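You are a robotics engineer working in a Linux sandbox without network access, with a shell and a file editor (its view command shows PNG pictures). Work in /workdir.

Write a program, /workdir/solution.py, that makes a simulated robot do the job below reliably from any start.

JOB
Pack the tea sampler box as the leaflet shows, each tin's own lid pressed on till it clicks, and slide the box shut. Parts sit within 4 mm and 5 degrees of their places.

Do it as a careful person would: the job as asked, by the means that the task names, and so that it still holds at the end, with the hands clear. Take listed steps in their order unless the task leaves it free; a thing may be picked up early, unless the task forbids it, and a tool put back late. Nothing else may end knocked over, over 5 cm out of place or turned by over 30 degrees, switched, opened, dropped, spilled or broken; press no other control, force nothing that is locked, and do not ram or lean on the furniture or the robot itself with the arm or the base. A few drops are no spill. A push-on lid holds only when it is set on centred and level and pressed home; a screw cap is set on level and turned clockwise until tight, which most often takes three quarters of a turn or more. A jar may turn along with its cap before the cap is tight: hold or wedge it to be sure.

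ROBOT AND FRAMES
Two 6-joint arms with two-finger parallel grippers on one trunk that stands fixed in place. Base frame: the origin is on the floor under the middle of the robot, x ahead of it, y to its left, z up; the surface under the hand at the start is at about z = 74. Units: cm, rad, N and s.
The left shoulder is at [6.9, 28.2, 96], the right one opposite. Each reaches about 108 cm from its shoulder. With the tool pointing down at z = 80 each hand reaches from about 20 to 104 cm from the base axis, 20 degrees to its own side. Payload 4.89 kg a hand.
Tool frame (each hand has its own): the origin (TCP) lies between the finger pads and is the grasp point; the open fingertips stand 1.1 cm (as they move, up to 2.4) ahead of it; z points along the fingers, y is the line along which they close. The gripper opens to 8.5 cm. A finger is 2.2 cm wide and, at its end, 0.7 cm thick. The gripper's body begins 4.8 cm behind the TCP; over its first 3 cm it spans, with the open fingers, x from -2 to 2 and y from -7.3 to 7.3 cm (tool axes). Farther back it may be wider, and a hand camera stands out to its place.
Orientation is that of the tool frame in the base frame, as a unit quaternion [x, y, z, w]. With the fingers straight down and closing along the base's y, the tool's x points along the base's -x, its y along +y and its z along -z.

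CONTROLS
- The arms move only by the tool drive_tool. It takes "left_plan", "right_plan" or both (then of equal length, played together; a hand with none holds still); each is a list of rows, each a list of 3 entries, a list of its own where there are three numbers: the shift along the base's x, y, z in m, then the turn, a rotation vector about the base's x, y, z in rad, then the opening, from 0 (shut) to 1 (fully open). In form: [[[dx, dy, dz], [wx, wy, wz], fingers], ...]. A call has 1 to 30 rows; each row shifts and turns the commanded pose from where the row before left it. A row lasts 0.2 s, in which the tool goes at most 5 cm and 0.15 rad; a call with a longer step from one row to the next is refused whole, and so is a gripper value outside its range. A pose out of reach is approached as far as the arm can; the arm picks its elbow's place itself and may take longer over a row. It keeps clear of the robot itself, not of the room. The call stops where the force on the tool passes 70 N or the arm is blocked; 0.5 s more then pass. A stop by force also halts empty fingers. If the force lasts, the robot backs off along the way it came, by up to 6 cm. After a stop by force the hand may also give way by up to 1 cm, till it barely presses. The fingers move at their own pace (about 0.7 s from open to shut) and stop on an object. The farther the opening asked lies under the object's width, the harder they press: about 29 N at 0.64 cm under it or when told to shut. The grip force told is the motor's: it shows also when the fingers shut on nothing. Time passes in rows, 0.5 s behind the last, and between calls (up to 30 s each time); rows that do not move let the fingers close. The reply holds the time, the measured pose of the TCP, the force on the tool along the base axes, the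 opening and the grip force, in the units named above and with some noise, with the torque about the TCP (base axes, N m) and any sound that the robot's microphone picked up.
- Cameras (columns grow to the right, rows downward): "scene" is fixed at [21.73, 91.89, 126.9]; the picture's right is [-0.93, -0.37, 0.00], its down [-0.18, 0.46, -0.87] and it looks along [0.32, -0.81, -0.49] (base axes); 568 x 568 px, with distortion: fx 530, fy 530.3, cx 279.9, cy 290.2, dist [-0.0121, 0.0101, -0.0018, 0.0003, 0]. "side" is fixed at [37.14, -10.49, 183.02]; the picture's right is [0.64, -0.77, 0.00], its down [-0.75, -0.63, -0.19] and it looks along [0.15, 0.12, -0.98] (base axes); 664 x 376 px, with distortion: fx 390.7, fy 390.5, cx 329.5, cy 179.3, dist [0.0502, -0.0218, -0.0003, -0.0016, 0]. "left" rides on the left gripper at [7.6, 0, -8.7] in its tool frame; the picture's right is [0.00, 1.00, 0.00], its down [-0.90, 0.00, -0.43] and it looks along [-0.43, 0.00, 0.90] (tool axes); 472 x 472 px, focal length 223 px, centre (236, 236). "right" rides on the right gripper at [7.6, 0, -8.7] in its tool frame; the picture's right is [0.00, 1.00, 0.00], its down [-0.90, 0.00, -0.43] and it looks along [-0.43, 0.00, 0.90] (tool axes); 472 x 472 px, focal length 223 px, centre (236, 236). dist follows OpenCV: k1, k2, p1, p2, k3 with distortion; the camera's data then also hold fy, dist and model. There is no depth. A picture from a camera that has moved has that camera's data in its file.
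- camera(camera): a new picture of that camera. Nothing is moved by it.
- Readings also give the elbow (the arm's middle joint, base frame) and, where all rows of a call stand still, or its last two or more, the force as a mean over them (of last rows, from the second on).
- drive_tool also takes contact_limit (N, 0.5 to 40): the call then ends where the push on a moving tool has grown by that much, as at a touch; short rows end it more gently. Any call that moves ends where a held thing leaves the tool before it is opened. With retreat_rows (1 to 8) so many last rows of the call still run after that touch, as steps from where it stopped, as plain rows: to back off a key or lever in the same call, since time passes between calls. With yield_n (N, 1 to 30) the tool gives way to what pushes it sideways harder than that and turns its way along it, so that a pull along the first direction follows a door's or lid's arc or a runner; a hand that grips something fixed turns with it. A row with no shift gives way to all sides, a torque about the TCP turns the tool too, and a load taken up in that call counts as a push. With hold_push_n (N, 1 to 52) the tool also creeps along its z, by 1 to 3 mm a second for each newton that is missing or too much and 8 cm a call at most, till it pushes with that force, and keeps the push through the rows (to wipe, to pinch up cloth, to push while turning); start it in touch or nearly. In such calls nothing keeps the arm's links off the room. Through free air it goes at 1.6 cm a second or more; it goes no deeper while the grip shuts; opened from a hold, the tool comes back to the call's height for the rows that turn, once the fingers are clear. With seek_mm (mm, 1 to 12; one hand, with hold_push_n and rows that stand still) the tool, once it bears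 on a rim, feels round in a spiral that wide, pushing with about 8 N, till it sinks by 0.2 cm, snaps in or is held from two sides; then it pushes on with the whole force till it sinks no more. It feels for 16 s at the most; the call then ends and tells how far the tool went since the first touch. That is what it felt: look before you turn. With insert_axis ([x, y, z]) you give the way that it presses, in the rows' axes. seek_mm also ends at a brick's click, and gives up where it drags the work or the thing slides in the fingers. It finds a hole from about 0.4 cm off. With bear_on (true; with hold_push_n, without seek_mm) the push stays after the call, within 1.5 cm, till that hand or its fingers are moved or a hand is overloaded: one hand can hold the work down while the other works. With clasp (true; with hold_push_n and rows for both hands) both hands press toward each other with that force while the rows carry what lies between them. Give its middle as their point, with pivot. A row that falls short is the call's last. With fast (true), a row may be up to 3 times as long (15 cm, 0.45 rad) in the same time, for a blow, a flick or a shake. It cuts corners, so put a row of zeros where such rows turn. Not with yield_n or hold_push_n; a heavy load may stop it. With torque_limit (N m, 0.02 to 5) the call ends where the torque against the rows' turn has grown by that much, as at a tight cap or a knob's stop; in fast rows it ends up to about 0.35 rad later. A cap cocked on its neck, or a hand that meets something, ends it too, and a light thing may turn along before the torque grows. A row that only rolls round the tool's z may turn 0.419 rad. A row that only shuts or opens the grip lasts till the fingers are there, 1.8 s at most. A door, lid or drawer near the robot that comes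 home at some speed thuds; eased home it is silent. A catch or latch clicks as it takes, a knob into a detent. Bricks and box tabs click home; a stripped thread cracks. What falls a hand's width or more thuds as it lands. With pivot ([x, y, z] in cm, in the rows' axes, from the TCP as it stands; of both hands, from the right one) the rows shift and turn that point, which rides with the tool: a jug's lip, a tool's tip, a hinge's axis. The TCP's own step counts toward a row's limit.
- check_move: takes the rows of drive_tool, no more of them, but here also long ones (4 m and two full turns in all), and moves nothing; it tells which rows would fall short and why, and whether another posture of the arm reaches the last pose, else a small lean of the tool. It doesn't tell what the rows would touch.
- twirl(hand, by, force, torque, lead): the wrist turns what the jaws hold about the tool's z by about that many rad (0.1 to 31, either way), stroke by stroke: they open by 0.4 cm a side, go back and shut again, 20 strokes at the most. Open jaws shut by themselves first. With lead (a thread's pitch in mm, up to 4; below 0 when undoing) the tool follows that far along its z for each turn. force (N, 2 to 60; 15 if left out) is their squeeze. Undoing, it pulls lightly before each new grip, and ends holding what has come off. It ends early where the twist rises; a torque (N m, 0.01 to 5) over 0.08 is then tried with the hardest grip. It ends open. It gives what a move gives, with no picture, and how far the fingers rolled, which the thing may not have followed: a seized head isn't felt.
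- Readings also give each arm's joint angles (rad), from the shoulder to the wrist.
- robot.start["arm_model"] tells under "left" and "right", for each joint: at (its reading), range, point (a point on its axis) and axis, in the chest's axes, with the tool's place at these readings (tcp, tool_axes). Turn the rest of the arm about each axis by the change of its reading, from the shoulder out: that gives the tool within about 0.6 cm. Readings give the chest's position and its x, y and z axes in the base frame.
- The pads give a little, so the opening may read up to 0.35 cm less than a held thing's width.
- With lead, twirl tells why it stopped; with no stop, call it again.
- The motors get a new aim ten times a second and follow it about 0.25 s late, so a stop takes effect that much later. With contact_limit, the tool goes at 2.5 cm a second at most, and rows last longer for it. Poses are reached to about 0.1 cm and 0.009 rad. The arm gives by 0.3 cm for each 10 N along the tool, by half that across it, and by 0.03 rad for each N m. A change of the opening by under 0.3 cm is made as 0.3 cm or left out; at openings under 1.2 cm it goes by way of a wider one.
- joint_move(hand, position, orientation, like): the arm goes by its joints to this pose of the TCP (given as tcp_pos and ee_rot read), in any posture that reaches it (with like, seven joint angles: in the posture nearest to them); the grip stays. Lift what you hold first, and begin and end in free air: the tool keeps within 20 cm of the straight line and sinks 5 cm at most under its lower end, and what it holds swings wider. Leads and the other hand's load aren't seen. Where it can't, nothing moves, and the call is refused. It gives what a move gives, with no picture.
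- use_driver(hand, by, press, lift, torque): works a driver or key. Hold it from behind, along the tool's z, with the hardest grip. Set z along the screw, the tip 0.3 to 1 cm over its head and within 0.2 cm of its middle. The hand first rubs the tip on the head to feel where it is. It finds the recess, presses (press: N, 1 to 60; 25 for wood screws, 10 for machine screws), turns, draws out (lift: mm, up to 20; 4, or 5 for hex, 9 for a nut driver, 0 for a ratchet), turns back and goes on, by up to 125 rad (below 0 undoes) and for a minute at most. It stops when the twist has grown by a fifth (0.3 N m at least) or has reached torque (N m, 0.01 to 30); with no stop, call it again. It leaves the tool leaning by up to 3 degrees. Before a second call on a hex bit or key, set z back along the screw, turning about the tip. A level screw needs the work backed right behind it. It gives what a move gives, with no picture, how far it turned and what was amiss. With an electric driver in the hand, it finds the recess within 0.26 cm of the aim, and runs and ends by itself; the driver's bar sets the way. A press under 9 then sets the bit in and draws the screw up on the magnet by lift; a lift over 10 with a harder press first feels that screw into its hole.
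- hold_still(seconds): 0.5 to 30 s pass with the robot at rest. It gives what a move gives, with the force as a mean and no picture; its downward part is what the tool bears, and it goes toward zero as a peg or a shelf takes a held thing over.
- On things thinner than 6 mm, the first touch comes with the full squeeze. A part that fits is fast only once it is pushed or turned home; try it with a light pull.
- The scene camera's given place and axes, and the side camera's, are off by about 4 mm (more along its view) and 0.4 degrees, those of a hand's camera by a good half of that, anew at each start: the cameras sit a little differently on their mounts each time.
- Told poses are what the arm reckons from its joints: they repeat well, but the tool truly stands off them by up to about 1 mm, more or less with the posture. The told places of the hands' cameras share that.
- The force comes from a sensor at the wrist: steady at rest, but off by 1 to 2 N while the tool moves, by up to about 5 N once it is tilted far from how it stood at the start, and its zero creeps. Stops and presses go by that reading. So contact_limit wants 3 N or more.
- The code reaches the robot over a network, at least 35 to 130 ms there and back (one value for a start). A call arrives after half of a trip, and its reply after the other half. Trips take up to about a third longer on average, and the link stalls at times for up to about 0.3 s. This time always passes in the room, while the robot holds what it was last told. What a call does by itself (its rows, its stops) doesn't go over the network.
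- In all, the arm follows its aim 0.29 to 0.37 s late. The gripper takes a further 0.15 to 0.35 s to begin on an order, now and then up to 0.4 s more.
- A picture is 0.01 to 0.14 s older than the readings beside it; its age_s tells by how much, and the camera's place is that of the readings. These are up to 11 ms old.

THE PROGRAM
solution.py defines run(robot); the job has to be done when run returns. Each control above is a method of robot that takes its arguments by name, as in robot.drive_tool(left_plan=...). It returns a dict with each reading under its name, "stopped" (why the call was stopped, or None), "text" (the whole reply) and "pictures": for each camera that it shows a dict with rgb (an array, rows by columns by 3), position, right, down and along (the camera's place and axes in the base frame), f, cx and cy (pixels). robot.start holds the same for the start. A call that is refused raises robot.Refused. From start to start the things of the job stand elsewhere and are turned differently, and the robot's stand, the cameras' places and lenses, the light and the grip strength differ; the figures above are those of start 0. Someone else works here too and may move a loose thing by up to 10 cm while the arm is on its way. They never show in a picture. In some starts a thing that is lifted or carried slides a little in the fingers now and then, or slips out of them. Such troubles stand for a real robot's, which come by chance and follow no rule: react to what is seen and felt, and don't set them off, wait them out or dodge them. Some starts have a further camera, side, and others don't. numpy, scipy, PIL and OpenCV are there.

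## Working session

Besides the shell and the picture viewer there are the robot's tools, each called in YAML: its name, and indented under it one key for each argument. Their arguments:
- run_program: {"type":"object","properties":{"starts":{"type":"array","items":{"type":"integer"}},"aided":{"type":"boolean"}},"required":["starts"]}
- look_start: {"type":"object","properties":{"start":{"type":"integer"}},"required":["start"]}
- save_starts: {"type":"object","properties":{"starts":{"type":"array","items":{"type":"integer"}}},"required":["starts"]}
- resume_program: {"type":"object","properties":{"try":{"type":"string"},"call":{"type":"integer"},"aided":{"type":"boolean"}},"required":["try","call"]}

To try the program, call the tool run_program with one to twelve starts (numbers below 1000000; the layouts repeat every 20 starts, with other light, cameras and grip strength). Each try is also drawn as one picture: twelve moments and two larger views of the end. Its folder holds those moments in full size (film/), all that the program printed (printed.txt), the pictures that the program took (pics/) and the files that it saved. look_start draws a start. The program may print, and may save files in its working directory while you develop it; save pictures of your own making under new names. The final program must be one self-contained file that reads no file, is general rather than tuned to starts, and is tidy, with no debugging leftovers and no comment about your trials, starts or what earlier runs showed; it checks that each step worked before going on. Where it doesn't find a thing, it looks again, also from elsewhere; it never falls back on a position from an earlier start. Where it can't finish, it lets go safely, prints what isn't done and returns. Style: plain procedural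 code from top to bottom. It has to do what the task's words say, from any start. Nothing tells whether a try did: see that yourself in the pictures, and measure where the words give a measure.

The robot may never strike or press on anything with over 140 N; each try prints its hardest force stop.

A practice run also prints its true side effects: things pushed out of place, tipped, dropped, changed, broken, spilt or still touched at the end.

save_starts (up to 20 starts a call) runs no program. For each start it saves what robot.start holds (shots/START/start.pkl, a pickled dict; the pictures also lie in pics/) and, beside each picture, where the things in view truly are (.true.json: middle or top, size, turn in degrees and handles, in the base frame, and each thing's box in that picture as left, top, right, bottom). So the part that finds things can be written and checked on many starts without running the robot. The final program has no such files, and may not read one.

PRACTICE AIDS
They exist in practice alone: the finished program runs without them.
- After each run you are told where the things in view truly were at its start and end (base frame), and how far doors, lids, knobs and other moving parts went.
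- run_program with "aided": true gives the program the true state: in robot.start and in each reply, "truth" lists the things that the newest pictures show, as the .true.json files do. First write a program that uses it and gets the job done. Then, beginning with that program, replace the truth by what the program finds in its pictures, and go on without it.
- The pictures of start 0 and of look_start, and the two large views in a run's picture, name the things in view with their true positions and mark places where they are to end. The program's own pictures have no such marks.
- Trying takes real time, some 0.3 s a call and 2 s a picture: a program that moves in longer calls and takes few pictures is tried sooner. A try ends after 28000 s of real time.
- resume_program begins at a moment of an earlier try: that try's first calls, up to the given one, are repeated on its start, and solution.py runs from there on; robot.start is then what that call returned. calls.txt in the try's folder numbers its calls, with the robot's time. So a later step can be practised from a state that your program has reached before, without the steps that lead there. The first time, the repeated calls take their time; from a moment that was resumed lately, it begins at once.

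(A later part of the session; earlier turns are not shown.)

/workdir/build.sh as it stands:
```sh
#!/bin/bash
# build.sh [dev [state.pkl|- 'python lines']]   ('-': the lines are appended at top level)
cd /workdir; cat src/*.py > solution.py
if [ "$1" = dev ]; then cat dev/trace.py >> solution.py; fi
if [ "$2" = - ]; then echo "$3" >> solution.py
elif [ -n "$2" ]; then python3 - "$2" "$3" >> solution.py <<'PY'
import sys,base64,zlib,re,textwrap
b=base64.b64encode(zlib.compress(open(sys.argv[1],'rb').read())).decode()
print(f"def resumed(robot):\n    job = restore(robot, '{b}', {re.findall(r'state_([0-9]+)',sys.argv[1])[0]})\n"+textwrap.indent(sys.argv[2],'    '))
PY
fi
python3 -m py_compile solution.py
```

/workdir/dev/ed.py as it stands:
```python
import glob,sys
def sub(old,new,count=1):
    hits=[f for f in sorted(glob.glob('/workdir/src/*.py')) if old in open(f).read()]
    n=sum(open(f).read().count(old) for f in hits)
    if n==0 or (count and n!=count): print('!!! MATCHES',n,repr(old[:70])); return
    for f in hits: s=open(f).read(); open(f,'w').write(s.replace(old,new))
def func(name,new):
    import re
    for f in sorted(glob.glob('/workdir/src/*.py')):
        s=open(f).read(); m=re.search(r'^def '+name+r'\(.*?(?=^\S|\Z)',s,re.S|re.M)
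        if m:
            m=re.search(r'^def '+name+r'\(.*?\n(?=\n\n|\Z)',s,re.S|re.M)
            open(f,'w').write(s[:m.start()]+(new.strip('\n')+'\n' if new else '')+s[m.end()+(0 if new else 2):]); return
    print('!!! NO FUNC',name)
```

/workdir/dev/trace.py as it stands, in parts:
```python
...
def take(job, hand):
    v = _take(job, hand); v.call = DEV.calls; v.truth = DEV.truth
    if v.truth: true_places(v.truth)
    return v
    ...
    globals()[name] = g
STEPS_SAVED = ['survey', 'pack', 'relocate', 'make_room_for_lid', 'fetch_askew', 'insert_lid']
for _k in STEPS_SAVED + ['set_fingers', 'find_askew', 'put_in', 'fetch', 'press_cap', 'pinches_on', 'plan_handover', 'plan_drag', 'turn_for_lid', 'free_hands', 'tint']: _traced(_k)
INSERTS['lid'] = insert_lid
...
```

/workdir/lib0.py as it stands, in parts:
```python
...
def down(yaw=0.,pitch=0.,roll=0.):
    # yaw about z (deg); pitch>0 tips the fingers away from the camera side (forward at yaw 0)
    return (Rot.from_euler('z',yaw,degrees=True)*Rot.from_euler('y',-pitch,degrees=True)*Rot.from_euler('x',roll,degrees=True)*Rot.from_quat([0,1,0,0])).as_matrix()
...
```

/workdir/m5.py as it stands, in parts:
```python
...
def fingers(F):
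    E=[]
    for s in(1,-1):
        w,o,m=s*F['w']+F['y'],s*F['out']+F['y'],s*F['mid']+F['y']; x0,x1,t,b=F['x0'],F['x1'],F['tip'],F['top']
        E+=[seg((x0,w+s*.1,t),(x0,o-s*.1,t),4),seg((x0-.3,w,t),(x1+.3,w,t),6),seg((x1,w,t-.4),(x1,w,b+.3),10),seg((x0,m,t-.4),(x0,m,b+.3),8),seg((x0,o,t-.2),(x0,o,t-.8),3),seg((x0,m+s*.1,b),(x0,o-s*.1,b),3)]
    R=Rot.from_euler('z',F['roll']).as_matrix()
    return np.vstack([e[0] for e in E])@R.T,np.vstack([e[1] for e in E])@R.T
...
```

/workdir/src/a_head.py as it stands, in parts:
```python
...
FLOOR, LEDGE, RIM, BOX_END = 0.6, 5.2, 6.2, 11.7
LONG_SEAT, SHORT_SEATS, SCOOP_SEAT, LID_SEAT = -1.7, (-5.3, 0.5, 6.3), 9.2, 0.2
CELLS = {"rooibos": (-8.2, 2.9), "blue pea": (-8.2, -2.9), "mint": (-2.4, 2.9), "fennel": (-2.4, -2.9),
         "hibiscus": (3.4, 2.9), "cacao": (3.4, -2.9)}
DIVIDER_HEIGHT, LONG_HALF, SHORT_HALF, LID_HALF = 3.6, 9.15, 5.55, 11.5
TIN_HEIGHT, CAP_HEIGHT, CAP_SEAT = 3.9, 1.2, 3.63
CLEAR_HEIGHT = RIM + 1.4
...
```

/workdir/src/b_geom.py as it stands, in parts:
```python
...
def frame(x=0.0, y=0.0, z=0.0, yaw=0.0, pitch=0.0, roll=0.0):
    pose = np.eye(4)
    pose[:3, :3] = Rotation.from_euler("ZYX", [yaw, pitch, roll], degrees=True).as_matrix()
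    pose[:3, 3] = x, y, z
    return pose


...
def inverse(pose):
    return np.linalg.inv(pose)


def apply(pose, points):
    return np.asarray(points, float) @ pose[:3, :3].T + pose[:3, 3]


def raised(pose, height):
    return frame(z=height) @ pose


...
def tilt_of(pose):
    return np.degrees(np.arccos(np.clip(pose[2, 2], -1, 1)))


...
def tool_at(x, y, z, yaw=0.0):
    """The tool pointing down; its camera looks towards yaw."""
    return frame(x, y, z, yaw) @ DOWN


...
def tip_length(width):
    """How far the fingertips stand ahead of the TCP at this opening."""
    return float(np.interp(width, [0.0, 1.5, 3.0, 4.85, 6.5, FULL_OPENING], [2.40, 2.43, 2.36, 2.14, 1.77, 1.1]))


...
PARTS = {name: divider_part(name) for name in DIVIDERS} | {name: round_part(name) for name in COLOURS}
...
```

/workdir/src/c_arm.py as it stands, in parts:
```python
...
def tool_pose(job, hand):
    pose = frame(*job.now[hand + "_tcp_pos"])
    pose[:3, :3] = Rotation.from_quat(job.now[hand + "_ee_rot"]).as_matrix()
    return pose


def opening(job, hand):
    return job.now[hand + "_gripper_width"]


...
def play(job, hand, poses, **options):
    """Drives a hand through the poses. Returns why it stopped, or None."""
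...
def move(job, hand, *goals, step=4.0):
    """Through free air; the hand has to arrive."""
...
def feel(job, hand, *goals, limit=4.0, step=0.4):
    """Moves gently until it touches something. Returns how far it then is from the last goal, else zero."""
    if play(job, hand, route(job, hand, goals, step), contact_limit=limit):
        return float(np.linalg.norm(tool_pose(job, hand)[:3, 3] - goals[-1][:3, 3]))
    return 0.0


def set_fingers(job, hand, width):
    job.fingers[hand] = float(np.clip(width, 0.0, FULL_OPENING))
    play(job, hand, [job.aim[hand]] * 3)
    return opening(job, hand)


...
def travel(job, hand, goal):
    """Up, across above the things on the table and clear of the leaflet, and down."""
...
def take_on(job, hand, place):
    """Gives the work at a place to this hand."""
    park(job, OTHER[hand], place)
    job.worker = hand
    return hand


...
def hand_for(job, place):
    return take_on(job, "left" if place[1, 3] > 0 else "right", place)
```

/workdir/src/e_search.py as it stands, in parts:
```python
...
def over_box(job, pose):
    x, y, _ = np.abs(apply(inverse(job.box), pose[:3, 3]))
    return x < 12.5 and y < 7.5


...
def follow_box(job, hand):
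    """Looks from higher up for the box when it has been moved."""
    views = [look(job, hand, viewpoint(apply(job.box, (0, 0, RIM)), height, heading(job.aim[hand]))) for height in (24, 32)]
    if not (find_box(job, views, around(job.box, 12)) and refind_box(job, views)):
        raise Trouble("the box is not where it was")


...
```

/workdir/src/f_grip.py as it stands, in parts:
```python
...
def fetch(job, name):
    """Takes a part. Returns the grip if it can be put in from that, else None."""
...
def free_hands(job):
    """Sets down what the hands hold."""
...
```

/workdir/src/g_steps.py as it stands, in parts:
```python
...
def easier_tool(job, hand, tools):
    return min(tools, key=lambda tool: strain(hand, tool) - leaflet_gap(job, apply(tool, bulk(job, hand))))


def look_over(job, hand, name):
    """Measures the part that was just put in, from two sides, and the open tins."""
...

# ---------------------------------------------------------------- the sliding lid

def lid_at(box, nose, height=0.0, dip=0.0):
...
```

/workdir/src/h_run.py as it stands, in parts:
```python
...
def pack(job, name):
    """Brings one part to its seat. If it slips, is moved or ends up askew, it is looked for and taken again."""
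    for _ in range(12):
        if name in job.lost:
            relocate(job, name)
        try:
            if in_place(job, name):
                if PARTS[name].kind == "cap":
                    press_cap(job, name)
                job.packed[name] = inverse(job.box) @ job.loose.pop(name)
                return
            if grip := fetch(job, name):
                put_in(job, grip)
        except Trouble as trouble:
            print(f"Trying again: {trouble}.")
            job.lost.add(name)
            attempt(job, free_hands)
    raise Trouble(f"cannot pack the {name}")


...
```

resume_program:
  try: "029_start44"
  call: 306
  aided: true

```text
start 44: the program ran to its end; ended at 484 s after 18 calls; force stops 0; side effects: none; picture: runs/030_start44/film.png
truly, at the start (base frame, cm): sampler box middle [63.6, -4.2, 77.1], turned 84.0 degrees; long divider middle [52.4, -38.8, 76.4], turned -117.0 degrees; short divider middle [41.8, -33.2, 76.4], turned -117.0 degrees; short divider middle [45.3, -35.1, 76.4], turned -117.0 degrees; short divider middle [48.9, -36.9, 76.4], turned -117.0 degrees; rooibos tin middle [63.3, 28.2, 75.9], turned 61.0 degrees; mint tin middle [67.2, 12.7, 75.9], turned 20.0 degrees; hibiscus tin middle [75.9, -10.7, 75.9], turned 0.0 degrees; blue pea tin middle [51.5, 8.0, 75.9], turned -118.0 degrees; fennel tin middle [80.3, 32.8, 75.9], turned 105.0 degrees; cacao tin middle [55.6, 36.3, 75.9], turned 132.0 degrees; caddy scoop middle [66.8, -25.1, 74.9], turned -166.0 degrees; sliding lid middle [44.5, -11.5, 74.9], turned -102.0 degrees; rooibos lid middle [50.4, 25.7, 74.6], turned -92.0 degrees; mint lid middle [43.7, 12.2, 74.6], turned -97.0 degrees; hibiscus lid middle [40.7, 19.5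, 74.6], turned 4.0 degrees
truly, at the end (base frame, cm): sampler box middle [63.8, -4.0, 77.1], turned 84.0 degrees; long divider middle [63.6, -5.7, 76.4], turned 84.0 degrees; short divider middle [64.5, 2.3, 76.4], turned 174.0 degrees; short divider middle [63.9, -3.5, 76.4], turned 174.0 degrees; short divider middle [63.2, -9.2, 76.4], turned 174.0 degrees; rooibos tin middle [60.1, -11.9, 76.5], turned 100.0 degrees; mint tin middle [60.5, -5.8, 76.9], turned 84.0 degrees; hibiscus tin middle [75.9, -10.7, 75.9], turned 0.0 degrees; blue pea tin middle [65.9, -12.5, 76.5], turned 125.0 degrees; fennel tin middle [80.3, 32.8, 75.9], turned 105.0 degrees; cacao tin middle [55.6, 36.3, 75.9], turned 132.0 degrees; caddy scoop middle [66.8, -25.1, 74.9], turned -166.0 degrees; sliding lid middle [44.5, -11.5, 74.9], turned -102.0 degrees; rooibos lid middle [50.4, 25.7, 74.6], turned -92.0 degrees; mint lid middle [43.7, 12.2, 74.6], turned -97.0 degrees; hibiscus lid middle [40.7, 19.5, 74.6], turned 4.0 degrees
floor tip [3.39 2.16 0.58] w 0.0 F [-0.1  -0.92  1.1 ] 15.3 stopped in row 20 (right hand): the forc
pressed tip [3.38 2.17 0.57] w 0.0 F [-2.45  2.25 11.7 ] 15.1 None
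slid tip [3.79 2.04 0.57] w 0.0 F [-8.05  1.96 12.5 ] 14.9 None
slid tip [3.77 2.05 0.55] w 0.0 F [ 8.35 -0.01  9.3 ] 17.8 None
touch tip [-2.41  2.76  4.7 ] w 3.6 F [ 0.26 -0.58  0.9 ] 0.4 stopped in row 5 (right hand): the force
opened tip [-2.35  2.78  4.6 ] w 4.03 F [0.09 0.11 0.1 ] 0.1 None
touch tip [-2.37  2.76  4.56] w 4.03 F [0.33 0.64 0.4 ] 0.4 stopped in row 2 (right hand): the force
shut tip [-2.31  2.72  4.62] w 3.07 F [1.66 0.48 3.9 ] 0.6 None
lifted tip [-2.37  2.79  4.87] w 3.04 F [-0.18 -0.22 -0.1 ] 0.1 None
lifted tip [-2.4   2.81  5.96] w 3.04 F [-0.05  0.5  -0.5 ] 0.1 None
[([60.5, -5.8, 76.9], 90)]
calls 324 clock 483.8
off: mintin 0.33
```

```bash
cd /workdir; cat > dev/exp.txt <<'EOF'
def rep(t): print(t, "tip", apply(inverse(job.box)@tool_pose(job,h),(0,0,tip_length(opening(job,h)))), "w",opening(job,h), "F", job.box[:3,:3].T@np.array(job.now[h+"_ft_force"]), job.now[h+"_grip_force"], str(job.now["stopped"])[:20])
def at(u,v,z,w,yaw=-90): return job.box@tool_at(u,v,z+tip_length(w),yaw)
def tru():
    v=take(job,h); b=next(t for t in v.truth if t["name"]=="sampler box"); print("TRUE",[(apply(inverse(frame(*b["centre"][:2],74,b["yaw"])),t["centre"]),t["tilt"]) for t in v.truth if t["name"]==name])
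take_on(job,h,job.box)
EOF
./build.sh dev runs/029_start44/state_306.pkl '
h="right"; name="mint tin"
'"$(cat dev/exp.txt)"'
job.fingers[h]=4.6
travel(job,h,at(-2.2,2.9,7,3.7)); settle(job,h,at(-2.2,2.9,5.6,3.7))
feel(job,h,at(-2.2,2.9,4.3,3.7)); rep("down")
set_fingers(job,h,3.0); rep("shut")
feel(job,h,raised(job.aim[h],0.5),limit=10); rep("lifted")
feel(job,h,raised(job.aim[h],1.0),limit=10); rep("lifted"); tru()
move(job,h,raised(job.aim[h],6.0)); rep("lifted");tru()
move(job,h,frame(10)@job.aim[h]); rep("moved");tru()
'
```

```text
(no output)
```

resume_program:
  try: "029_start44"
  call: 306
  aided: true

```text
start 44: the program ran to its end; ended at 474 s after 16 calls; force stops 0; side effects: none; picture: runs/031_start44/film.png
truly, at the start (base frame, cm): sampler box middle [63.6, -4.2, 77.1], turned 84.0 degrees; long divider middle [52.4, -38.8, 76.4], turned -117.0 degrees; short divider middle [41.8, -33.2, 76.4], turned -117.0 degrees; short divider middle [45.3, -35.1, 76.4], turned -117.0 degrees; short divider middle [48.9, -36.9, 76.4], turned -117.0 degrees; rooibos tin middle [63.3, 28.2, 75.9], turned 61.0 degrees; mint tin middle [67.2, 12.7, 75.9], turned 20.0 degrees; hibiscus tin middle [75.9, -10.7, 75.9], turned 0.0 degrees; blue pea tin middle [51.5, 8.0, 75.9], turned -118.0 degrees; fennel tin middle [80.3, 32.8, 75.9], turned 105.0 degrees; cacao tin middle [55.6, 36.3, 75.9], turned 132.0 degrees; caddy scoop middle [66.8, -25.1, 74.9], turned -166.0 degrees; sliding lid middle [44.5, -11.5, 74.9], turned -102.0 degrees; rooibos lid middle [50.4, 25.7, 74.6], turned -92.0 degrees; mint lid middle [43.7, 12.2, 74.6], turned -97.0 degrees; hibiscus lid middle [40.7, 19.5, 74.6], turned 4.0 degrees
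truly, at the end (base frame, cm): sampler box middle [63.7, -4.3, 77.1], turned 84.0 degrees; long divider middle [63.5, -6.0, 76.4], turned 84.0 degrees; short divider middle [64.4, 2.0, 76.4], turned 174.0 degrees; short divider middle [63.8, -3.8, 76.4], turned 174.0 degrees; short divider middle [63.1, -9.5, 76.4], turned 174.0 degrees; rooibos tin middle [59.9, -12.2, 76.5], turned 100.0 degrees; mint tin middle [60.3, -6.1, 76.9], turned 84.0 degrees; hibiscus tin middle [75.9, -10.7, 75.9], turned 0.0 degrees; blue pea tin middle [65.8, -12.8, 76.5], turned 125.0 degrees; fennel tin middle [80.3, 32.8, 75.9], turned 105.0 degrees; cacao tin middle [55.6, 36.3, 75.9], turned 132.0 degrees; caddy scoop middle [66.8, -25.1, 74.9], turned -166.0 degrees; sliding lid middle [44.5, -11.5, 74.9], turned -102.0 degrees; rooibos lid middle [50.4, 25.7, 74.6], turned -92.0 degrees; mint lid middle [43.7, 12.2, 74.6], turned -97.0 degrees; hibiscus lid middle [40.7, 19.5, 74.6], turned 4.0 degrees
down tip [-2.26  2.92  4.32] w 4.64 F [0.09 0.11 0.  ] 0.0 None
shut tip [-2.36  2.89  4.41] w 3.04 F [-0.32  0.17  1.1 ] 1.8 None
lifted tip [-2.34  2.9   4.85] w 2.96 F [ 0.03 -0.3  -0.2 ] 0.1 None
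lifted tip [-2.35  2.87  5.9 ] w 2.96 F [-0.29 -0.13  0.  ] 0.1 None
TRUE [(array([-2.15,  3.19,  2.9 ]), 90)]
lifted tip [-2.37  2.9  11.8 ] w 2.96 F [-0.06 -0.41  0.1 ] 0.0 None
TRUE [(array([-2.15,  3.19,  2.9 ]), 90)]
moved tip [-1.25 -7.04 11.86] w 2.96 F [-0.35  0.47  0.  ] 0.0 None
TRUE [(array([-2.15,  3.19,  2.9 ]), 90)]
calls 322 clock 474.2
off: mintin 0.39
```

```bash
cd /workdir; ./build.sh dev runs/025_start86/state_113.pkl '
h="left"; name="long divider"
'"$(cat dev/exp.txt)"'
job.fingers[h]=0
for u,dz in ((-6,.15),(-6,.4),(4,.8)):
    travel(job,h,at(u,-2.8,7,0,90))
    feel(job,h,at(u,-2.8,0,0,90)); rep("down")
    play(job,h,[backed(job.aim[h],-dz)]); rest(job,h); rep("pressed")
    for k in range(2):
        play(job,h,[frame(*(job.box[:3,1]*0.1*(i+1)))@job.aim[h] for i in range(6)]); rep("slid")
    move(job,h,raised(job.aim[h],7.0)); tru()
'
```

```text
(no output)
```

resume_program:
  try: "025_start86"
  call: 113
  aided: true

```text
start 86: the program ran to its end; ended at 207 s after 24 calls; force stops 0; side effects: none; picture: runs/032_start86/film.png
truly, at the start (base frame, cm): sampler box middle [77.2, 4.7, 77.1], turned -91.0 degrees; long divider middle [65.8, -26.3, 76.4], turned -89.0 degrees; short divider middle [53.8, -26.4, 76.4], turned -89.0 degrees; short divider middle [57.8, -26.3, 76.4], turned -89.0 degrees; short divider middle [61.8, -26.3, 76.4], turned -89.0 degrees; rooibos tin middle [93.3, 48.7, 75.9], turned -110.0 degrees; mint tin middle [76.4, 32.7, 75.9], turned -173.0 degrees; hibiscus tin middle [49.4, 26.9, 75.9], turned -83.0 degrees; blue pea tin middle [67.7, 54.6, 75.9], turned 50.0 degrees; fennel tin middle [83.7, 38.0, 75.9], turned 20.0 degrees; cacao tin middle [60.8, 27.9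, 75.9], turned 170.0 degrees; caddy scoop middle [77.0, -17.8, 74.9], turned -19.0 degrees; sliding lid middle [55.3, 0.7, 74.9], turned 80.0 degrees; rooibos lid middle [51.4, 35.3, 74.6], turned -106.0 degrees; mint lid middle [66.9, 41.9, 74.6], turned -151.0 degrees; hibiscus lid middle [58.5, 49.2, 74.6], turned 99.0 degrees
truly, at the end (base frame, cm): sampler box middle [77.3, 4.7, 77.1], turned -91.0 degrees; long divider middle [74.2, 4.9, 74.8], turned -90.0 degrees; short divider middle [53.8, -26.4, 76.4], turned -89.0 degrees; short divider middle [57.8, -26.3, 76.4], turned -89.0 degrees; short divider middle [61.8, -26.3, 76.4], turned -89.0 degrees; rooibos tin middle [93.3, 48.7, 75.9], turned -110.0 degrees; mint tin middle [76.4, 32.7, 75.9], turned -173.0 degrees; hibiscus tin middle [49.4, 26.9, 75.9], turned -83.0 degrees; blue pea tin middle [67.7, 54.6, 75.9], turned 50.0 degrees; fennel tin middle [83.7, 38.0, 75.9], turned 20.0 degrees; cacao tin middle [60.8, 27.9, 75.9], turned 170.0 degrees; caddy scoop middle [77.0, -17.8, 74.9], turned -19.0 degrees; sliding lid middle [55.3, 0.7, 74.9], turned 80.0 degrees; rooibos lid middle [51.4, 35.3, 74.6], turned -106.0 degrees; mint lid middle [66.9, 41.9, 74.6], turned -151.0 degrees; hibiscus lid middle [58.5, 49.2, 74.6], turned 99.0 degrees
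down tip [-5.93 -2.57  1.01] w 0.0 F [ 0.31 -0.29  0.4 ] 26.4 stopped in row 17 (l
pressed tip [-5.93 -2.56  1.01] w 0.0 F [ 0.41 -0.39  2.8 ] 22.9 None
slid tip [-5.93 -2.03  1.01] w 0.0 F [-0.43 -3.21  3.9 ] 22.7 None
slid tip [-6.01 -1.42  0.99] w 0.0 F [-0.43 -3.31  6.1 ] 22.4 None
TRUE [(array([-0.25, -3.  ,  0.8 ]), 90)]
down tip [-5.97 -2.61  1.  ] w 0.0 F [ 0.4  -0.09  0.7 ] 23.1 stopped in row 18 (l
pressed tip [-5.97 -2.61  1.  ] w 0.0 F [-0.74 -2.72  8.3 ] 22.7 None
slid tip [-5.94 -2.03  0.99] w 0.0 F [ 0.62 -5.59  9.  ] 22.7 None
slid tip [-5.99 -1.47  0.99] w 0.0 F [ 0.23 -6.   10.2 ] 23.1 None
TRUE [(array([-0.25, -3.  ,  0.8 ]), 90)]
down tip [ 3.98 -2.56  1.  ] w 0.0 F [ 0.2 -0.2  1.1] 23.1 stopped in row 18 (l
pressed tip [ 3.98 -2.57  0.99] w 0.0 F [-2.1  -4.45 15.9 ] 22.7 None
slid tip [ 4.06 -2.11  0.97] w 0.0 F [-1.49 -9.34 15.3 ] 23.1 None
slid tip [ 4.08 -1.52  1.  ] w 0.0 F [-0.29 -9.61 16.6 ] 23.0 None
TRUE [(array([-0.15, -3.1 ,  0.8 ]), 90)]
calls 137 clock 207.2
off: londer 3.47
```

```bash
cd /workdir; ls runs/031_start44/pics runs/031_start44/film | head -30; cat dev/show.py | head -30; python3 dev/show.py 029_start44 288,297,300,306 1.6 2>&1 | tail -3
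```

```text
runs/031_start44/film:
00_453s.png
01_453s.png
02_453s.png
03_453s.png
04_453s.png
05_453s.png
06_474s.png
07_474s.png
08_474s.png
09_474s.png
10_474s.png
11_474s.png

runs/031_start44/pics:
345_right.json
345_right.png
357_right.json
357_right.png
359_right.json
359_right.png
361_right.json
361_right.png
# show.py run call[,call...] [scale] : pictures with the fitted shapes
exec(open('/workdir/dev/off.py').read())
d=glob.glob(f'/workdir/runs/{sys.argv[1]}*')[0]; F=pickle.load(open(d+'/fits.pkl','rb')) if os.path.exists(d+'/fits.pkl') else []
sc=float(sys.argv[3]) if len(sys.argv)>3 else 1.5
crop=tuple(map(int,sys.argv[4].split(','))) if len(sys.argv)>4 else (66,40,406,380)
ims=[]
cams=[int(l.split()[0]) for l in open(d+'/calls.txt') if l.strip().endswith('camera')]
files=sorted((f for f in glob.glob(d+'/pics/*.png') if not os.path.basename(f).startswith('000')),key=lambda f:int(os.path.basename(f).split('_')[0]))
PIC=dict(zip(cams[::-1],files[::-1]))
for c in map(int,sys.argv[2].split(',')):
    f=PIC[c]; h=f[:-4].split('_')[-1]; p=json.load(open(f[:-4]+'.json')); p['rgb']=cv2.imread(f)[:,:,::-1]
    L=[x for x in F if x[0]==c]; best={}
    for x in L:
        if x[2] in globals() and (x[2] not in best or x[5]>best[x[2]][5]): best[x[2]]=x
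    job=blank_job(); job.told_mount[h]=L[0][8] if L else np.eye(4); job.mount[h]=L[0][7] if L else np.eye(4); job.now={h+'_gripper_width':L[0][6] if L else 8}
    job.robot=SimpleNamespace(camera=lambda camera:{'pictures':{h:p}}); v=take(job,h); v.rgb=p['rgb'].astype(np.float32)
    im=draw(job,v,[(globals()[k],x[4]) for k,x in best.items()],sc,crop); cv2.putText(im,str(c),(4,16),0,.55,(0,0,255),2); ims.append(im)
sheet(ims,min(len(ims),int(os.environ.get('COLS',3))))
```

```bash
cd /workdir; python3 - <<'EOF'
import cv2,numpy as np,glob
fs=sorted(glob.glob('runs/029_start44/pics/*.png'),key=lambda f:int(f.split('/')[-1].split('_')[0]))
a=cv2.imread('runs/031_start44/pics/357_right.png')[200:440,116:356]
b=cv2.imread('runs/031_start44/pics/359_right.png')[160:400,116:356]
cv2.imwrite('v/a.png',cv2.resize(np.hstack([a,b]),None,fx=2.2,fy=2.2,interpolation=cv2.INTER_CUBIC))
EOF
```

```text
(no output)
```

View /workdir/v/a.png

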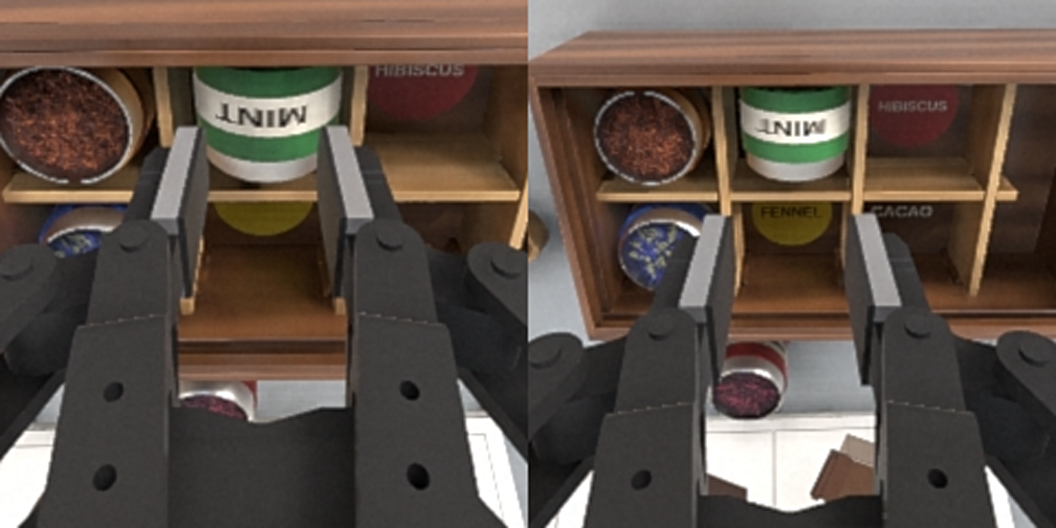

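```bash
cd /workdir; ./build.sh dev runs/029_start44/state_306.pkl '
h="right"; name="mint tin"
'"$(cat dev/exp.txt)"'
job.fingers[h]=4.4
travel(job,h,at(-2.3,3.2,7,3.7)); settle(job,h,at(-2.3,3.2,5.6,3.7))
feel(job,h,at(-2.3,3.2,4.27,3.7)); rep("down")
for w in (3.9,3.55,3.2):
    set_fingers(job,h,w); rep("shut")
for k in range(3):
    play(job,h,[frame(*(job.box[:3,1]*-0.1*(i+1)))@job.aim[h] for i in range(4)]); rep("slid")
set_fingers(job,h,4.4); move(job,h,raised(job.aim[h],4.0)); tru()
job.fingers[h]=3.5
settle(job,h,at(-2.4,2.9,5.6,3.5))
feel(job,h,at(-2.4,2.9,3.0,3.5)); rep("touch")
play(job,h,[backed(job.aim[h],-0.3)]); rest(job,h); rep("pressed")
for k in range(3):
    play(job,h,[frame(*(job.box[:3,1]*-0.1*(i+1)))@job.aim[h] for i in range(4)]); rep("slid")
move(job,h,raised(job.aim[h],4.0)); tru()
'
```

```text
(no output)
```

resume_program:
  try: "029_start44"
  call: 306
  aided: true

```text
start 44: the program ran to its end; ended at 495 s after 30 calls; force stops 0; side effects: none; picture: runs/033_start44/film.png
truly, at the start (base frame, cm): sampler box middle [63.6, -4.2, 77.1], turned 84.0 degrees; long divider middle [52.4, -38.8, 76.4], turned -117.0 degrees; short divider middle [41.8, -33.2, 76.4], turned -117.0 degrees; short divider middle [45.3, -35.1, 76.4], turned -117.0 degrees; short divider middle [48.9, -36.9, 76.4], turned -117.0 degrees; rooibos tin middle [63.3, 28.2, 75.9], turned 61.0 degrees; mint tin middle [67.2, 12.7, 75.9], turned 20.0 degrees; hibiscus tin middle [75.9, -10.7, 75.9], turned 0.0 degrees; blue pea tin middle [51.5, 8.0, 75.9], turned -118.0 degrees; fennel tin middle [80.3, 32.8, 75.9], turned 105.0 degrees; cacao tin middle [55.6, 36.3, 75.9], turned 132.0 degrees; caddy scoop middle [66.8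, -25.1, 74.9], turned -166.0 degrees; sliding lid middle [44.5, -11.5, 74.9], turned -102.0 degrees; rooibos lid middle [50.4, 25.7, 74.6], turned -92.0 degrees; mint lid middle [43.7, 12.2, 74.6], turned -97.0 degrees; hibiscus lid middle [40.7, 19.5, 74.6], turned 4.0 degrees
truly, at the end (base frame, cm): sampler box middle [63.7, -4.3, 77.1], turned 84.0 degrees; long divider middle [63.5, -6.0, 76.4], turned 84.0 degrees; short divider middle [64.4, 2.0, 76.4], turned 174.0 degrees; short divider middle [63.8, -3.8, 76.4], turned 174.0 degrees; short divider middle [63.1, -9.5, 76.4], turned 174.0 degrees; rooibos tin middle [59.9, -12.2, 76.5], turned 100.0 degrees; mint tin middle [60.6, -6.4, 76.9], turned 83.0 degrees; hibiscus tin middle [75.9, -10.7, 75.9], turned 0.0 degrees; blue pea tin middle [65.8, -12.8, 76.5], turned 125.0 degrees; fennel tin middle [80.3, 32.8, 75.9], turned 105.0 degrees; cacao tin middle [55.6, 36.3, 75.9], turned 132.0 degrees; caddy scoop middle [66.8, -25.1, 74.9], turned -166.0 degrees; sliding lid middle [44.5, -11.5, 74.9], turned -102.0 degrees; rooibos lid middle [50.4, 25.7, 74.6], turned -92.0 degrees; mint lid middle [43.7, 12.2, 74.6], turned -97.0 degrees; hibiscus lid middle [40.7, 19.5, 74.6], turned 4.0 degrees
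down tip [-2.27  3.19  4.25] w 4.45 F [-0.12  0.19  0.2 ] 0.1 None
shut tip [-2.27  3.19  4.19] w 3.92 F [ 0.02 -0.2   0.2 ] 0.0 None
shut tip [-2.25  3.18  4.23] w 3.55 F [ 0.58 -0.74  1.8 ] 1.0 None
shut tip [-2.26  3.13  4.36] w 3.07 F [-1.6  -0.07 10.9 ] 19.2 None
slid tip [-2.22  2.76  4.36] w 3.17 F [-0.31  1.98  6.6 ] 15.2 None
slid tip [-2.16  2.36  4.36] w 3.17 F [-0.49  0.85  6.6 ] 21.3 None
slid tip [-2.19  1.99  4.15] w 3.52 F [-0.11  0.09  2.6 ] 7.3 None
TRUE [(array([-2.23,  3.08,  2.9 ]), 90)]
touch tip [-2.36  2.95  4.28] w 3.52 F [ 0.23 -0.28  0.1 ] 0.3 stopped in row 6 (ri
pressed tip [-2.32  2.89  4.17] w 3.6 F [2.29 0.24 3.5 ] 1.5 None
slid tip [-2.39  2.54  4.1 ] w 3.6 F [0.28 1.14 3.  ] 1.3 None
slid tip [-2.36  2.11  4.09] w 3.6 F [-1.57  0.54  4.1 ] 1.3 None
slid tip [-2.37  1.76  4.15] w 3.6 F [0.34 1.54 3.7 ] 2.1 None
TRUE [(array([-2.41,  2.86,  2.9 ]), 90)]
calls 336 clock 494.8
off: mintin 0.04
```

```bash
cd /workdir; ./build.sh dev runs/029_start44/state_306.pkl '
h="right"; name="mint tin"
'"$(cat dev/exp.txt)"'
job.fingers[h]=4.6
travel(job,h,at(-2.4,3.2,7,3.7)); settle(job,h,at(-2.4,3.2,5.6,3.7))
feel(job,h,at(-2.4,3.2,4.3,3.7)); rep("down")
for w in (3.4,3.95):
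    set_fingers(job,h,w); rep("shut")
settle(job,h,at(-2.4,3.2,4.3,3.95)); rep("centred")
feel(job,h,at(-2.4,3.2,3.5,3.95),limit=10,step=.15); rep("down")
play(job,h,[backed(job.aim[h],-0.25)]); rep("pressed")
set_fingers(job,h,4.25); rep("opened")
set_fingers(job,h,3.2); rep("shut")
feel(job,h,raised(job.aim[h],0.7),limit=10); rep("lifted")
feel(job,h,raised(job.aim[h],1.0),limit=10); rep("lifted"); tru()
move(job,h,raised(job.aim[h],6.0)); rep("lifted");tru()
move(job,h,frame(10)@job.aim[h]); rep("moved");tru()
'
```

```text
(no output)
```

resume_program:
  try: "029_start44"
  call: 306
  aided: true

```text
start 44: the program ran to its end; ended at 482 s after 22 calls; force stops 0; side effects: none; picture: runs/034_start44/film.png
truly, at the start (base frame, cm): sampler box middle [63.6, -4.2, 77.1], turned 84.0 degrees; long divider middle [52.4, -38.8, 76.4], turned -117.0 degrees; short divider middle [41.8, -33.2, 76.4], turned -117.0 degrees; short divider middle [45.3, -35.1, 76.4], turned -117.0 degrees; short divider middle [48.9, -36.9, 76.4], turned -117.0 degrees; rooibos tin middle [63.3, 28.2, 75.9], turned 61.0 degrees; mint tin middle [67.2, 12.7, 75.9], turned 20.0 degrees; hibiscus tin middle [75.9, -10.7, 75.9], turned 0.0 degrees; blue pea tin middle [51.5, 8.0, 75.9], turned -118.0 degrees; fennel tin middle [80.3, 32.8, 75.9], turned 105.0 degrees; cacao tin middle [55.6, 36.3, 75.9], turned 132.0 degrees; caddy scoop middle [66.8, -25.1, 74.9], turned -166.0 degrees; sliding lid middle [44.5, -11.5, 74.9], turned -102.0 degrees; rooibos lid middle [50.4, 25.7, 74.6], turned -92.0 degrees; mint lid middle [43.7, 12.2, 74.6], turned -97.0 degrees; hibiscus lid middle [40.7, 19.5, 74.6], turned 4.0 degrees
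truly, at the end (base frame, cm): sampler box middle [63.7, -4.3, 77.1], turned 84.0 degrees; long divider middle [63.5, -5.9, 76.4], turned 84.0 degrees; short divider middle [64.4, 2.0, 76.4], turned 174.0 degrees; short divider middle [63.8, -3.8, 76.4], turned 174.0 degrees; short divider middle [63.1, -9.5, 76.4], turned 174.0 degrees; rooibos tin middle [59.9, -12.2, 76.5], turned 100.0 degrees; mint tin middle [60.3, -6.3, 76.9], turned 84.0 degrees; hibiscus tin middle [75.9, -10.7, 75.9], turned 0.0 degrees; blue pea tin middle [65.8, -12.8, 76.5], turned 125.0 degrees; fennel tin middle [80.3, 32.8, 75.9], turned 105.0 degrees; cacao tin middle [55.6, 36.3, 75.9], turned 132.0 degrees; caddy scoop middle [66.8, -25.1, 74.9], turned -166.0 degrees; sliding lid middle [44.5, -11.5, 74.9], turned -102.0 degrees; rooibos lid middle [50.4, 25.7, 74.6], turned -92.0 degrees; mint lid middle [43.7, 12.2, 74.6], turned -97.0 degrees; hibiscus lid middle [40.7, 19.5, 74.6], turned 4.0 degrees
down tip [-2.45  3.23  4.37] w 4.64 F [0.23 0.63 0.3 ] 0.0 None
shut tip [-2.41  3.18  4.34] w 3.47 F [ 1.36 -0.46  2.8 ] 0.9 None
shut tip [-2.39  3.18  4.3 ] w 3.97 F [-0.08 -0.21  0.  ] 0.2 None
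centred tip [-2.39  3.17  4.3 ] w 3.97 F [ 0.12 -0.19 -0.1 ] 0.1 None
down tip [-2.27  3.14  3.9 ] w 4.08 F [2.23 0.74 8.6 ] 2.1 None
pressed tip [-2.3   3.1   3.82] w 4.08 F [ 1.76  1.39 11.5 ] 2.6 None
opened tip [-2.32  3.1   3.81] w 4.29 F [-1.02  0.09  1.7 ] 0.0 None
shut tip [-2.24  3.07  4.01] w 3.71 F [-0.65  1.34  5.  ] 17.8 None
lifted tip [-2.3   3.11  4.15] w 3.47 F [ 0.94 -1.31  5.4 ] 17.6 None
lifted tip [-2.44  3.2   4.82] w 3.23 F [-0.31  0.07 -0.5 ] 0.1 None
TRUE [(array([-2.34,  3.17,  2.9 ]), 90)]
lifted tip [-2.43  3.19 10.85] w 3.23 F [-0.23  0.28 -0.4 ] 0.0 None
TRUE [(array([-2.34,  3.17,  2.9 ]), 90)]
moved tip [-1.28 -6.74 10.9 ] w 3.23 F [-0.1  -0.01 -0.1 ] 0.1 None
TRUE [(array([-2.34,  3.17,  2.9 ]), 90)]
calls 328 clock 482.3
off: mintin 0.28
```

```bash
cd /workdir; ./build.sh dev runs/029_start44/state_306.pkl '
h="right"; name="mint tin"
'"$(cat dev/exp.txt)"'
job.fingers[h]=4.6
travel(job,h,at(-2.4,3.6,7,3.7)); settle(job,h,at(-2.4,3.6,5.6,3.7))
feel(job,h,at(-2.4,3.6,4.3,3.7)); rep("down")
for w in (3.4,3.9):
    set_fingers(job,h,w); rep("shut")
feel(job,h,at(-2.4,3.6,3.5,3.95),limit=6,step=.15); rep("down")
set_fingers(job,h,4.35); rep("opened")
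feel(job,h,at(-2.4,3.6,3.3,4.3),limit=12,step=.1); rep("down")
set_fingers(job,h,3.95); rep("shut")
for k in range(3):
    play(job,h,[frame(*(job.box[:3,1]*-0.1*(i+1)))@job.aim[h] for i in range(4)]); rep("slid")
tru()
set_fingers(job,h,3.3); rep("shut")
feel(job,h,raised(job.aim[h],0.7),limit=10); rep("lifted")
feel(job,h,raised(job.aim[h],1.0),limit=10); rep("lifted"); tru()
'
```

```text
(no output)
```

resume_program:
  try: "029_start44"
  call: 306
  aided: true

```text
start 44: the program ran to its end; ended at 488 s after 23 calls; force stops 0; side effects: none; picture: runs/035_start44/film.png
truly, at the start (base frame, cm): sampler box middle [63.6, -4.2, 77.1], turned 84.0 degrees; long divider middle [52.4, -38.8, 76.4], turned -117.0 degrees; short divider middle [41.8, -33.2, 76.4], turned -117.0 degrees; short divider middle [45.3, -35.1, 76.4], turned -117.0 degrees; short divider middle [48.9, -36.9, 76.4], turned -117.0 degrees; rooibos tin middle [63.3, 28.2, 75.9], turned 61.0 degrees; mint tin middle [67.2, 12.7, 75.9], turned 20.0 degrees; hibiscus tin middle [75.9, -10.7, 75.9], turned 0.0 degrees; blue pea tin middle [51.5, 8.0, 75.9], turned -118.0 degrees; fennel tin middle [80.3, 32.8, 75.9], turned 105.0 degrees; cacao tin middle [55.6, 36.3, 75.9], turned 132.0 degrees; caddy scoop middle [66.8, -25.1, 74.9], turned -166.0 degrees; sliding lid middle [44.5, -11.5, 74.9], turned -102.0 degrees; rooibos lid middle [50.4, 25.7, 74.6], turned -92.0 degrees; mint lid middle [43.7, 12.2, 74.6], turned -97.0 degrees; hibiscus lid middle [40.7, 19.5, 74.6], turned 4.0 degrees
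truly, at the end (base frame, cm): sampler box middle [63.7, -4.3, 77.1], turned 84.0 degrees; long divider middle [63.5, -6.0, 76.4], turned 84.0 degrees; short divider middle [64.4, 2.0, 76.4], turned 174.0 degrees; short divider middle [63.8, -3.8, 76.4], turned 174.0 degrees; short divider middle [63.1, -9.6, 76.4], turned 174.0 degrees; rooibos tin middle [59.9, -12.2, 76.5], turned 100.0 degrees; mint tin middle [60.4, -6.8, 76.9], turned 84.0 degrees; hibiscus tin middle [75.9, -10.7, 75.9], turned 0.0 degrees; blue pea tin middle [65.8, -12.8, 76.5], turned 125.0 degrees; fennel tin middle [80.3, 32.8, 75.9], turned 105.0 degrees; cacao tin middle [55.6, 36.3, 75.9], turned 132.0 degrees; caddy scoop middle [66.8, -25.1, 74.9], turned -166.0 degrees; sliding lid middle [44.5, -11.5, 74.9], turned -102.0 degrees; rooibos lid middle [50.4, 25.7, 74.6], turned -92.0 degrees; mint lid middle [43.7, 12.2, 74.6], turned -97.0 degrees; hibiscus lid middle [40.7, 19.5, 74.6], turned 4.0 degrees
down tip [-2.51  3.62  4.33] w 4.64 F [0.2  0.02 0.2 ] 0.1 None
shut tip [-2.44  3.57  4.34] w 3.47 F [ 1.12 -0.08  2.6 ] 0.9 None
shut tip [-2.48  3.64  4.29] w 3.87 F [-0.08 -0.21  0.2 ] 0.8 None
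down tip [-2.35  3.57  4.1 ] w 3.87 F [ 0.12 -0.19  0.8 ] 0.0 stopped in row 5 (ri
opened tip [-2.52  3.62  4.17] w 4.35 F [-0.12 -0.72  0.8 ] 0.2 None
down tip [-2.48  3.61  4.16] w 4.4 F [-0.48 -0.25  1.7 ] 0.1 stopped in row 7 (ri
shut tip [-2.43  3.6   4.1 ] w 4.03 F [ 1.03 -0.19  2.2 ] 0.9 None
slid tip [-2.5   3.2   4.08] w 4.0 F [-0.02  0.2  -0.3 ] 0.6 None
slid tip [-2.48  2.81  4.08] w 4.0 F [0.34 0.54 0.1 ] 0.2 None
slid tip [-2.44  2.43  4.09] w 4.0 F [-0.42  0.16  0.1 ] 0.3 None
TRUE [(array([-2.33,  3.07,  2.9 ]), 90)]
shut tip [-2.62  2.31  4.26] w 3.36 F [-0.95  0.4   7.  ] 1.4 None
lifted tip [-2.62  2.3   4.7 ] w 3.28 F [0.09 0.11 0.  ] 0.2 None
lifted tip [-2.64  2.35  5.6 ] w 3.28 F [ 0.01 -0.1   0.2 ] 0.0 None
TRUE [(array([-2.83,  3.02,  2.9 ]), 90)]
calls 329 clock 487.8
off: mintin 0.45
```

```bash
cd /workdir; ./build.sh dev runs/029_start44/state_306.pkl '
h="right"; name="mint tin"
'"$(cat dev/exp.txt)"'
job.fingers[h]=0
def A(v,z): return at(-2.2,v-0.65,z,0,0)
travel(job,h,A(0.8,7)); settle(job,h,A(0.8,4.45))
move(job,h,A(1.8,4.5),step=.2); rep("pushed"); tru()
for v,z in ((2.0,5.0),(2.15,5.5),(2.2,6.0)):
    play(job,h,route(job,h,[A(v,z)],.15)); rep("up"); tru()
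move(job,h,A(0.5,6.0),step=.3); tru()
move(job,h,A(0.5,9.0)); tru()
'
```

```text
(no output)
```

resume_program:
  try: "029_start44"
  call: 306
  aided: true

```text
start 44: the program ran to its end; ended at 471 s after 18 calls; force stops 0; side effects: none; picture: runs/036_start44/film.png
truly, at the start (base frame, cm): sampler box middle [63.6, -4.2, 77.1], turned 84.0 degrees; long divider middle [52.4, -38.8, 76.4], turned -117.0 degrees; short divider middle [41.8, -33.2, 76.4], turned -117.0 degrees; short divider middle [45.3, -35.1, 76.4], turned -117.0 degrees; short divider middle [48.9, -36.9, 76.4], turned -117.0 degrees; rooibos tin middle [63.3, 28.2, 75.9], turned 61.0 degrees; mint tin middle [67.2, 12.7, 75.9], turned 20.0 degrees; hibiscus tin middle [75.9, -10.7, 75.9], turned 0.0 degrees; blue pea tin middle [51.5, 8.0, 75.9], turned -118.0 degrees; fennel tin middle [80.3, 32.8, 75.9], turned 105.0 degrees; cacao tin middle [55.6, 36.3, 75.9], turned 132.0 degrees; caddy scoop middle [66.8, -25.1, 74.9], turned -166.0 degrees; sliding lid middle [44.5, -11.5, 74.9], turned -102.0 degrees; rooibos lid middle [50.4, 25.7, 74.6], turned -92.0 degrees; mint lid middle [43.7, 12.2, 74.6], turned -97.0 degrees; hibiscus lid middle [40.7, 19.5, 74.6], turned 4.0 degrees
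truly, at the end (base frame, cm): sampler box middle [63.4, -4.2, 77.1], turned 84.0 degrees; long divider middle [63.2, -6.0, 76.4], turned 84.0 degrees; short divider middle [64.0, 2.0, 76.4], turned 174.0 degrees; short divider middle [63.5, -3.7, 76.4], turned 174.0 degrees; short divider middle [62.8, -9.5, 76.4], turned 174.0 degrees; rooibos tin middle [59.7, -12.2, 76.5], turned 100.0 degrees; mint tin middle [60.9, -6.5, 76.9], turned 85.0 degrees; hibiscus tin middle [75.9, -10.7, 75.9], turned 0.0 degrees; blue pea tin middle [65.5, -12.7, 76.5], turned 125.0 degrees; fennel tin middle [80.3, 32.8, 75.9], turned 105.0 degrees; cacao tin middle [55.6, 36.3, 75.9], turned 132.0 degrees; caddy scoop middle [66.8, -25.1, 74.9], turned -166.0 degrees; sliding lid middle [44.5, -11.5, 74.9], turned -102.0 degrees; rooibos lid middle [50.4, 25.7, 74.6], turned -92.0 degrees; mint lid middle [43.7, 12.2, 74.6], turned -97.0 degrees; hibiscus lid middle [40.7, 19.5, 74.6], turned 4.0 degrees
pushed tip [-2.28  1.03  4.48] w 0.0 F [-1.19 -2.94  0.8 ] 18.2 None
TRUE [(array([-2.18,  3.49,  2.9 ]), 89)]
up tip [-2.25  1.3   4.87] w 0.0 F [ 0.52 -2.96  0.5 ] 18.3 None
TRUE [(array([-2.16,  3.29,  3.1 ]), 83)]
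up tip [-2.22  1.43  5.36] w 0.0 F [ 1.11 -1.89 -0.4 ] 17.9 None
TRUE [(array([-2.15,  3.19,  3.4 ]), 76)]
up tip [-2.24  1.55  5.82] w 0.0 F [ 0.31 -1.98  0.  ] 18.0 None
TRUE [(array([-2.12,  2.99,  3.7 ]), 69)]
TRUE [(array([-2.55,  2.25,  2.9 ]), 90)]
TRUE [(array([-2.55,  2.25,  2.9 ]), 90)]
calls 324 clock 470.8
off: mintin 0.67
```

```bash
cd /workdir; cat > e.py <<'EOF'
exec(open('dev/ed.py').read())
sub('''# ---------------------------------------------------------------- the sliding lid
''','''# ---------------------------------------------------------------- a tin that has fallen into a cell

def across(job, hand, place):
    """The place, turned so that the tool closes along its x axis and points down."""
    return inverse(place) @ easier_tool(job, hand, [place @ tool_at(0, 0, 0, yaw) for yaw in (90, -90)])


def centre_tin(job, name, offset):
    """Draws a standing tin by its rim to the middle of its cell, with the shut fingertips inside the rim."""
    hand, distance = hand_for(job, job.loose[name]), np.hypot(*offset[:2])
    place = job.box @ frame(*CELLS[name[:-4]], FLOOR + TIN_HEIGHT - 0.35 + tip_length(0), np.degrees(np.arctan2(offset[1], offset[0])))
    tool, job.fingers[hand] = across(job, hand, place), 0.0
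    travel(job, hand, place @ frame(distance, 0, 3.0) @ tool)
    if feel(job, hand, place @ frame(distance) @ tool) < 0.2:
        feel(job, hand, place @ frame(-RIM_PLAY) @ tool, limit=6.0, step=0.15)
    move(job, hand, place @ tool, place @ frame(z=4.0) @ tool, step=1.0)
    job.loose[name] = job.box @ PARTS[name].seats[0]
    look_over(job, hand, name)


def lift_lying_tin(job, name, wall):
    """The tin lies with an end towards a wall, whose frame faces inwards. It is pushed up that wall at its other end,
    so that it falls back far enough for a finger; then it is taken by its ends and laid on the table."""
    hand = hand_for(job, job.loose[name])
    turn = across(job, hand, job.box @ wall)

    def tool(x, z):
        return job.box @ wall @ frame(x, 0, z + tip_length(job.fingers[hand])) @ turn

    job.fingers[hand] = 0.0
    travel(job, hand, tool(6.2, 8.0))
    feel(job, hand, tool(6.2, 4.6))
    feel(job, hand, tool(4.4, 4.6), tool(4.2, 5.1), tool(4.0, 6.1), limit=10.0, step=0.15)
    move(job, hand, tool(5.8, 6.1), tool(5.8, 9.0), step=0.5)
    follow_box(job, hand)
    job.fingers[hand] = 4.4
    travel(job, hand, tool(3.8, 8.0))
    feel(job, hand, tool(3.8, 5.4), tool(3.4, 5.4), limit=8.0, step=0.2)
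    short, job.loose[name] = feel(job, hand, tool(3.45, 4.3), limit=6.0, step=0.2), job.box @ wall @ frame(1.35, 0, 2.9, pitch=90)
    job.lost.add(name)
    if short < 0.45 and abs(set_fingers(job, hand, TIN_HEIGHT - 0.8) - TIN_HEIGHT) < 0.3:
        play(job, hand, [frame(*(job.box @ wall)[:3, 0] * -0.15) @ job.aim[hand]])
        job.grips[hand] = SimpleNamespace(name=name, hand=hand, width=opening(job, hand), pose=inverse(job.aim[hand]) @ job.loose.pop(name))
    feel(job, hand, raised(job.aim[hand], 5.0), limit=10.0)
    free_hands(job)


def mend_tin(job, name):
    """Deals with a tin that the fingers cannot get round in a cell. Returns whether that was the case."""
    pose = inverse(job.box) @ job.loose[name]
    x, y, z = apply(pose, (0, 0, TIN_HEIGHT / 2))
    offset = np.subtract((x, y), CELLS[name[:-4]])
    if not over_box(job, job.loose[name]) or x > SHORT_SEATS[-1] or z > 3.4:
        return False
    if tilt_of(pose) < 10 and np.abs(offset).max() < 1.0:
        centre_tin(job, name, offset)
    elif abs(pose[1, 2]) > 0.8:
        lift_lying_tin(job, name, frame(x, 5.6 * np.sign(y), 0, -90 * np.sign(y)))
    elif abs(pose[0, 2]) > 0.8 and x < SHORT_SEATS[0]:
        lift_lying_tin(job, name, frame(-10.9, y))
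    else:
        return False
    return True


# ---------------------------------------------------------------- the sliding lid
''')
sub('''            if grip := fetch(job, name):
''','''            if not (PARTS[name].kind == "tin" and mend_tin(job, name)) and (grip := fetch(job, name)):
''')
sub("TIN_HEIGHT, CAP_HEIGHT, CAP_SEAT = 3.9, 1.2, 3.63","TIN_HEIGHT, RIM_PLAY, CAP_HEIGHT, CAP_SEAT = 3.9, 0.94, 1.2, 3.63")
EOF
python3 e.py; sed -i "s/'plan_handover', 'plan_drag',/'plan_handover', 'plan_drag', 'centre_tin', 'lift_lying_tin',/; s/^STEPS_SAVED = \['survey',/STEPS_SAVED = ['mend_tin', 'survey',/" dev/trace.py
./build.sh dev runs/029_start44/state_306.pkl 'DEV.most=DEV.calls+250; pack(job,"mint tin")'; ls runs/029_start43/state_2*
```

```text
runs/029_start43/state_219.pkl
runs/029_start43/state_279.pkl
```

resume_program:
  try: "029_start44"
  call: 306
  aided: true

```text
start 44: the program ran to its end; ended at 635 s after 104 calls; force stops 0; side effects: none; picture: runs/037_start44/film.png
truly, at the start (base frame, cm): sampler box middle [63.6, -4.2, 77.1], turned 84.0 degrees; long divider middle [52.4, -38.8, 76.4], turned -117.0 degrees; short divider middle [41.8, -33.2, 76.4], turned -117.0 degrees; short divider middle [45.3, -35.1, 76.4], turned -117.0 degrees; short divider middle [48.9, -36.9, 76.4], turned -117.0 degrees; rooibos tin middle [63.3, 28.2, 75.9], turned 61.0 degrees; mint tin middle [67.2, 12.7, 75.9], turned 20.0 degrees; hibiscus tin middle [75.9, -10.7, 75.9], turned 0.0 degrees; blue pea tin middle [51.5, 8.0, 75.9], turned -118.0 degrees; fennel tin middle [80.3, 32.8, 75.9], turned 105.0 degrees; cacao tin middle [55.6, 36.3, 75.9], turned 132.0 degrees; caddy scoop middle [66.8, -25.1, 74.9], turned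 -166.0 degrees; sliding lid middle [44.5, -11.5, 74.9], turned -102.0 degrees; rooibos lid middle [50.4, 25.7, 74.6], turned -92.0 degrees; mint lid middle [43.7, 12.2, 74.6], turned -97.0 degrees; hibiscus lid middle [40.7, 19.5, 74.6], turned 4.0 degrees
truly, at the end (base frame, cm): sampler box middle [63.3, -4.2, 77.1], turned 84.0 degrees; long divider middle [63.1, -6.0, 76.4], turned 84.0 degrees; short divider middle [64.0, 2.0, 76.4], turned 175.0 degrees; short divider middle [63.4, -3.8, 76.4], turned 174.0 degrees; short divider middle [62.8, -9.5, 76.4], turned 174.0 degrees; rooibos tin middle [59.7, -12.2, 76.5], turned 100.0 degrees; mint tin middle [60.3, -6.3, 76.5], turned -123.0 degrees; hibiscus tin middle [75.9, -10.7, 75.9], turned 0.0 degrees; blue pea tin middle [65.5, -12.7, 76.5], turned 126.0 degrees; fennel tin middle [80.3, 32.8, 75.9], turned 105.0 degrees; cacao tin middle [55.6, 36.3, 75.9], turned 132.0 degrees; caddy scoop middle [66.8, -25.1, 74.9], turned -166.0 degrees; sliding lid middle [44.5, -11.5, 74.9], turned -102.0 degrees; rooibos lid middle [50.4, 25.7, 74.6], turned -92.0 degrees; mint lid middle [43.7, 12.2, 74.6], turned -97.0 degrees; hibiscus lid middle [40.7, 19.5, 74.6], turned 4.0 degrees
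calls 410 clock 635.1
off:
```

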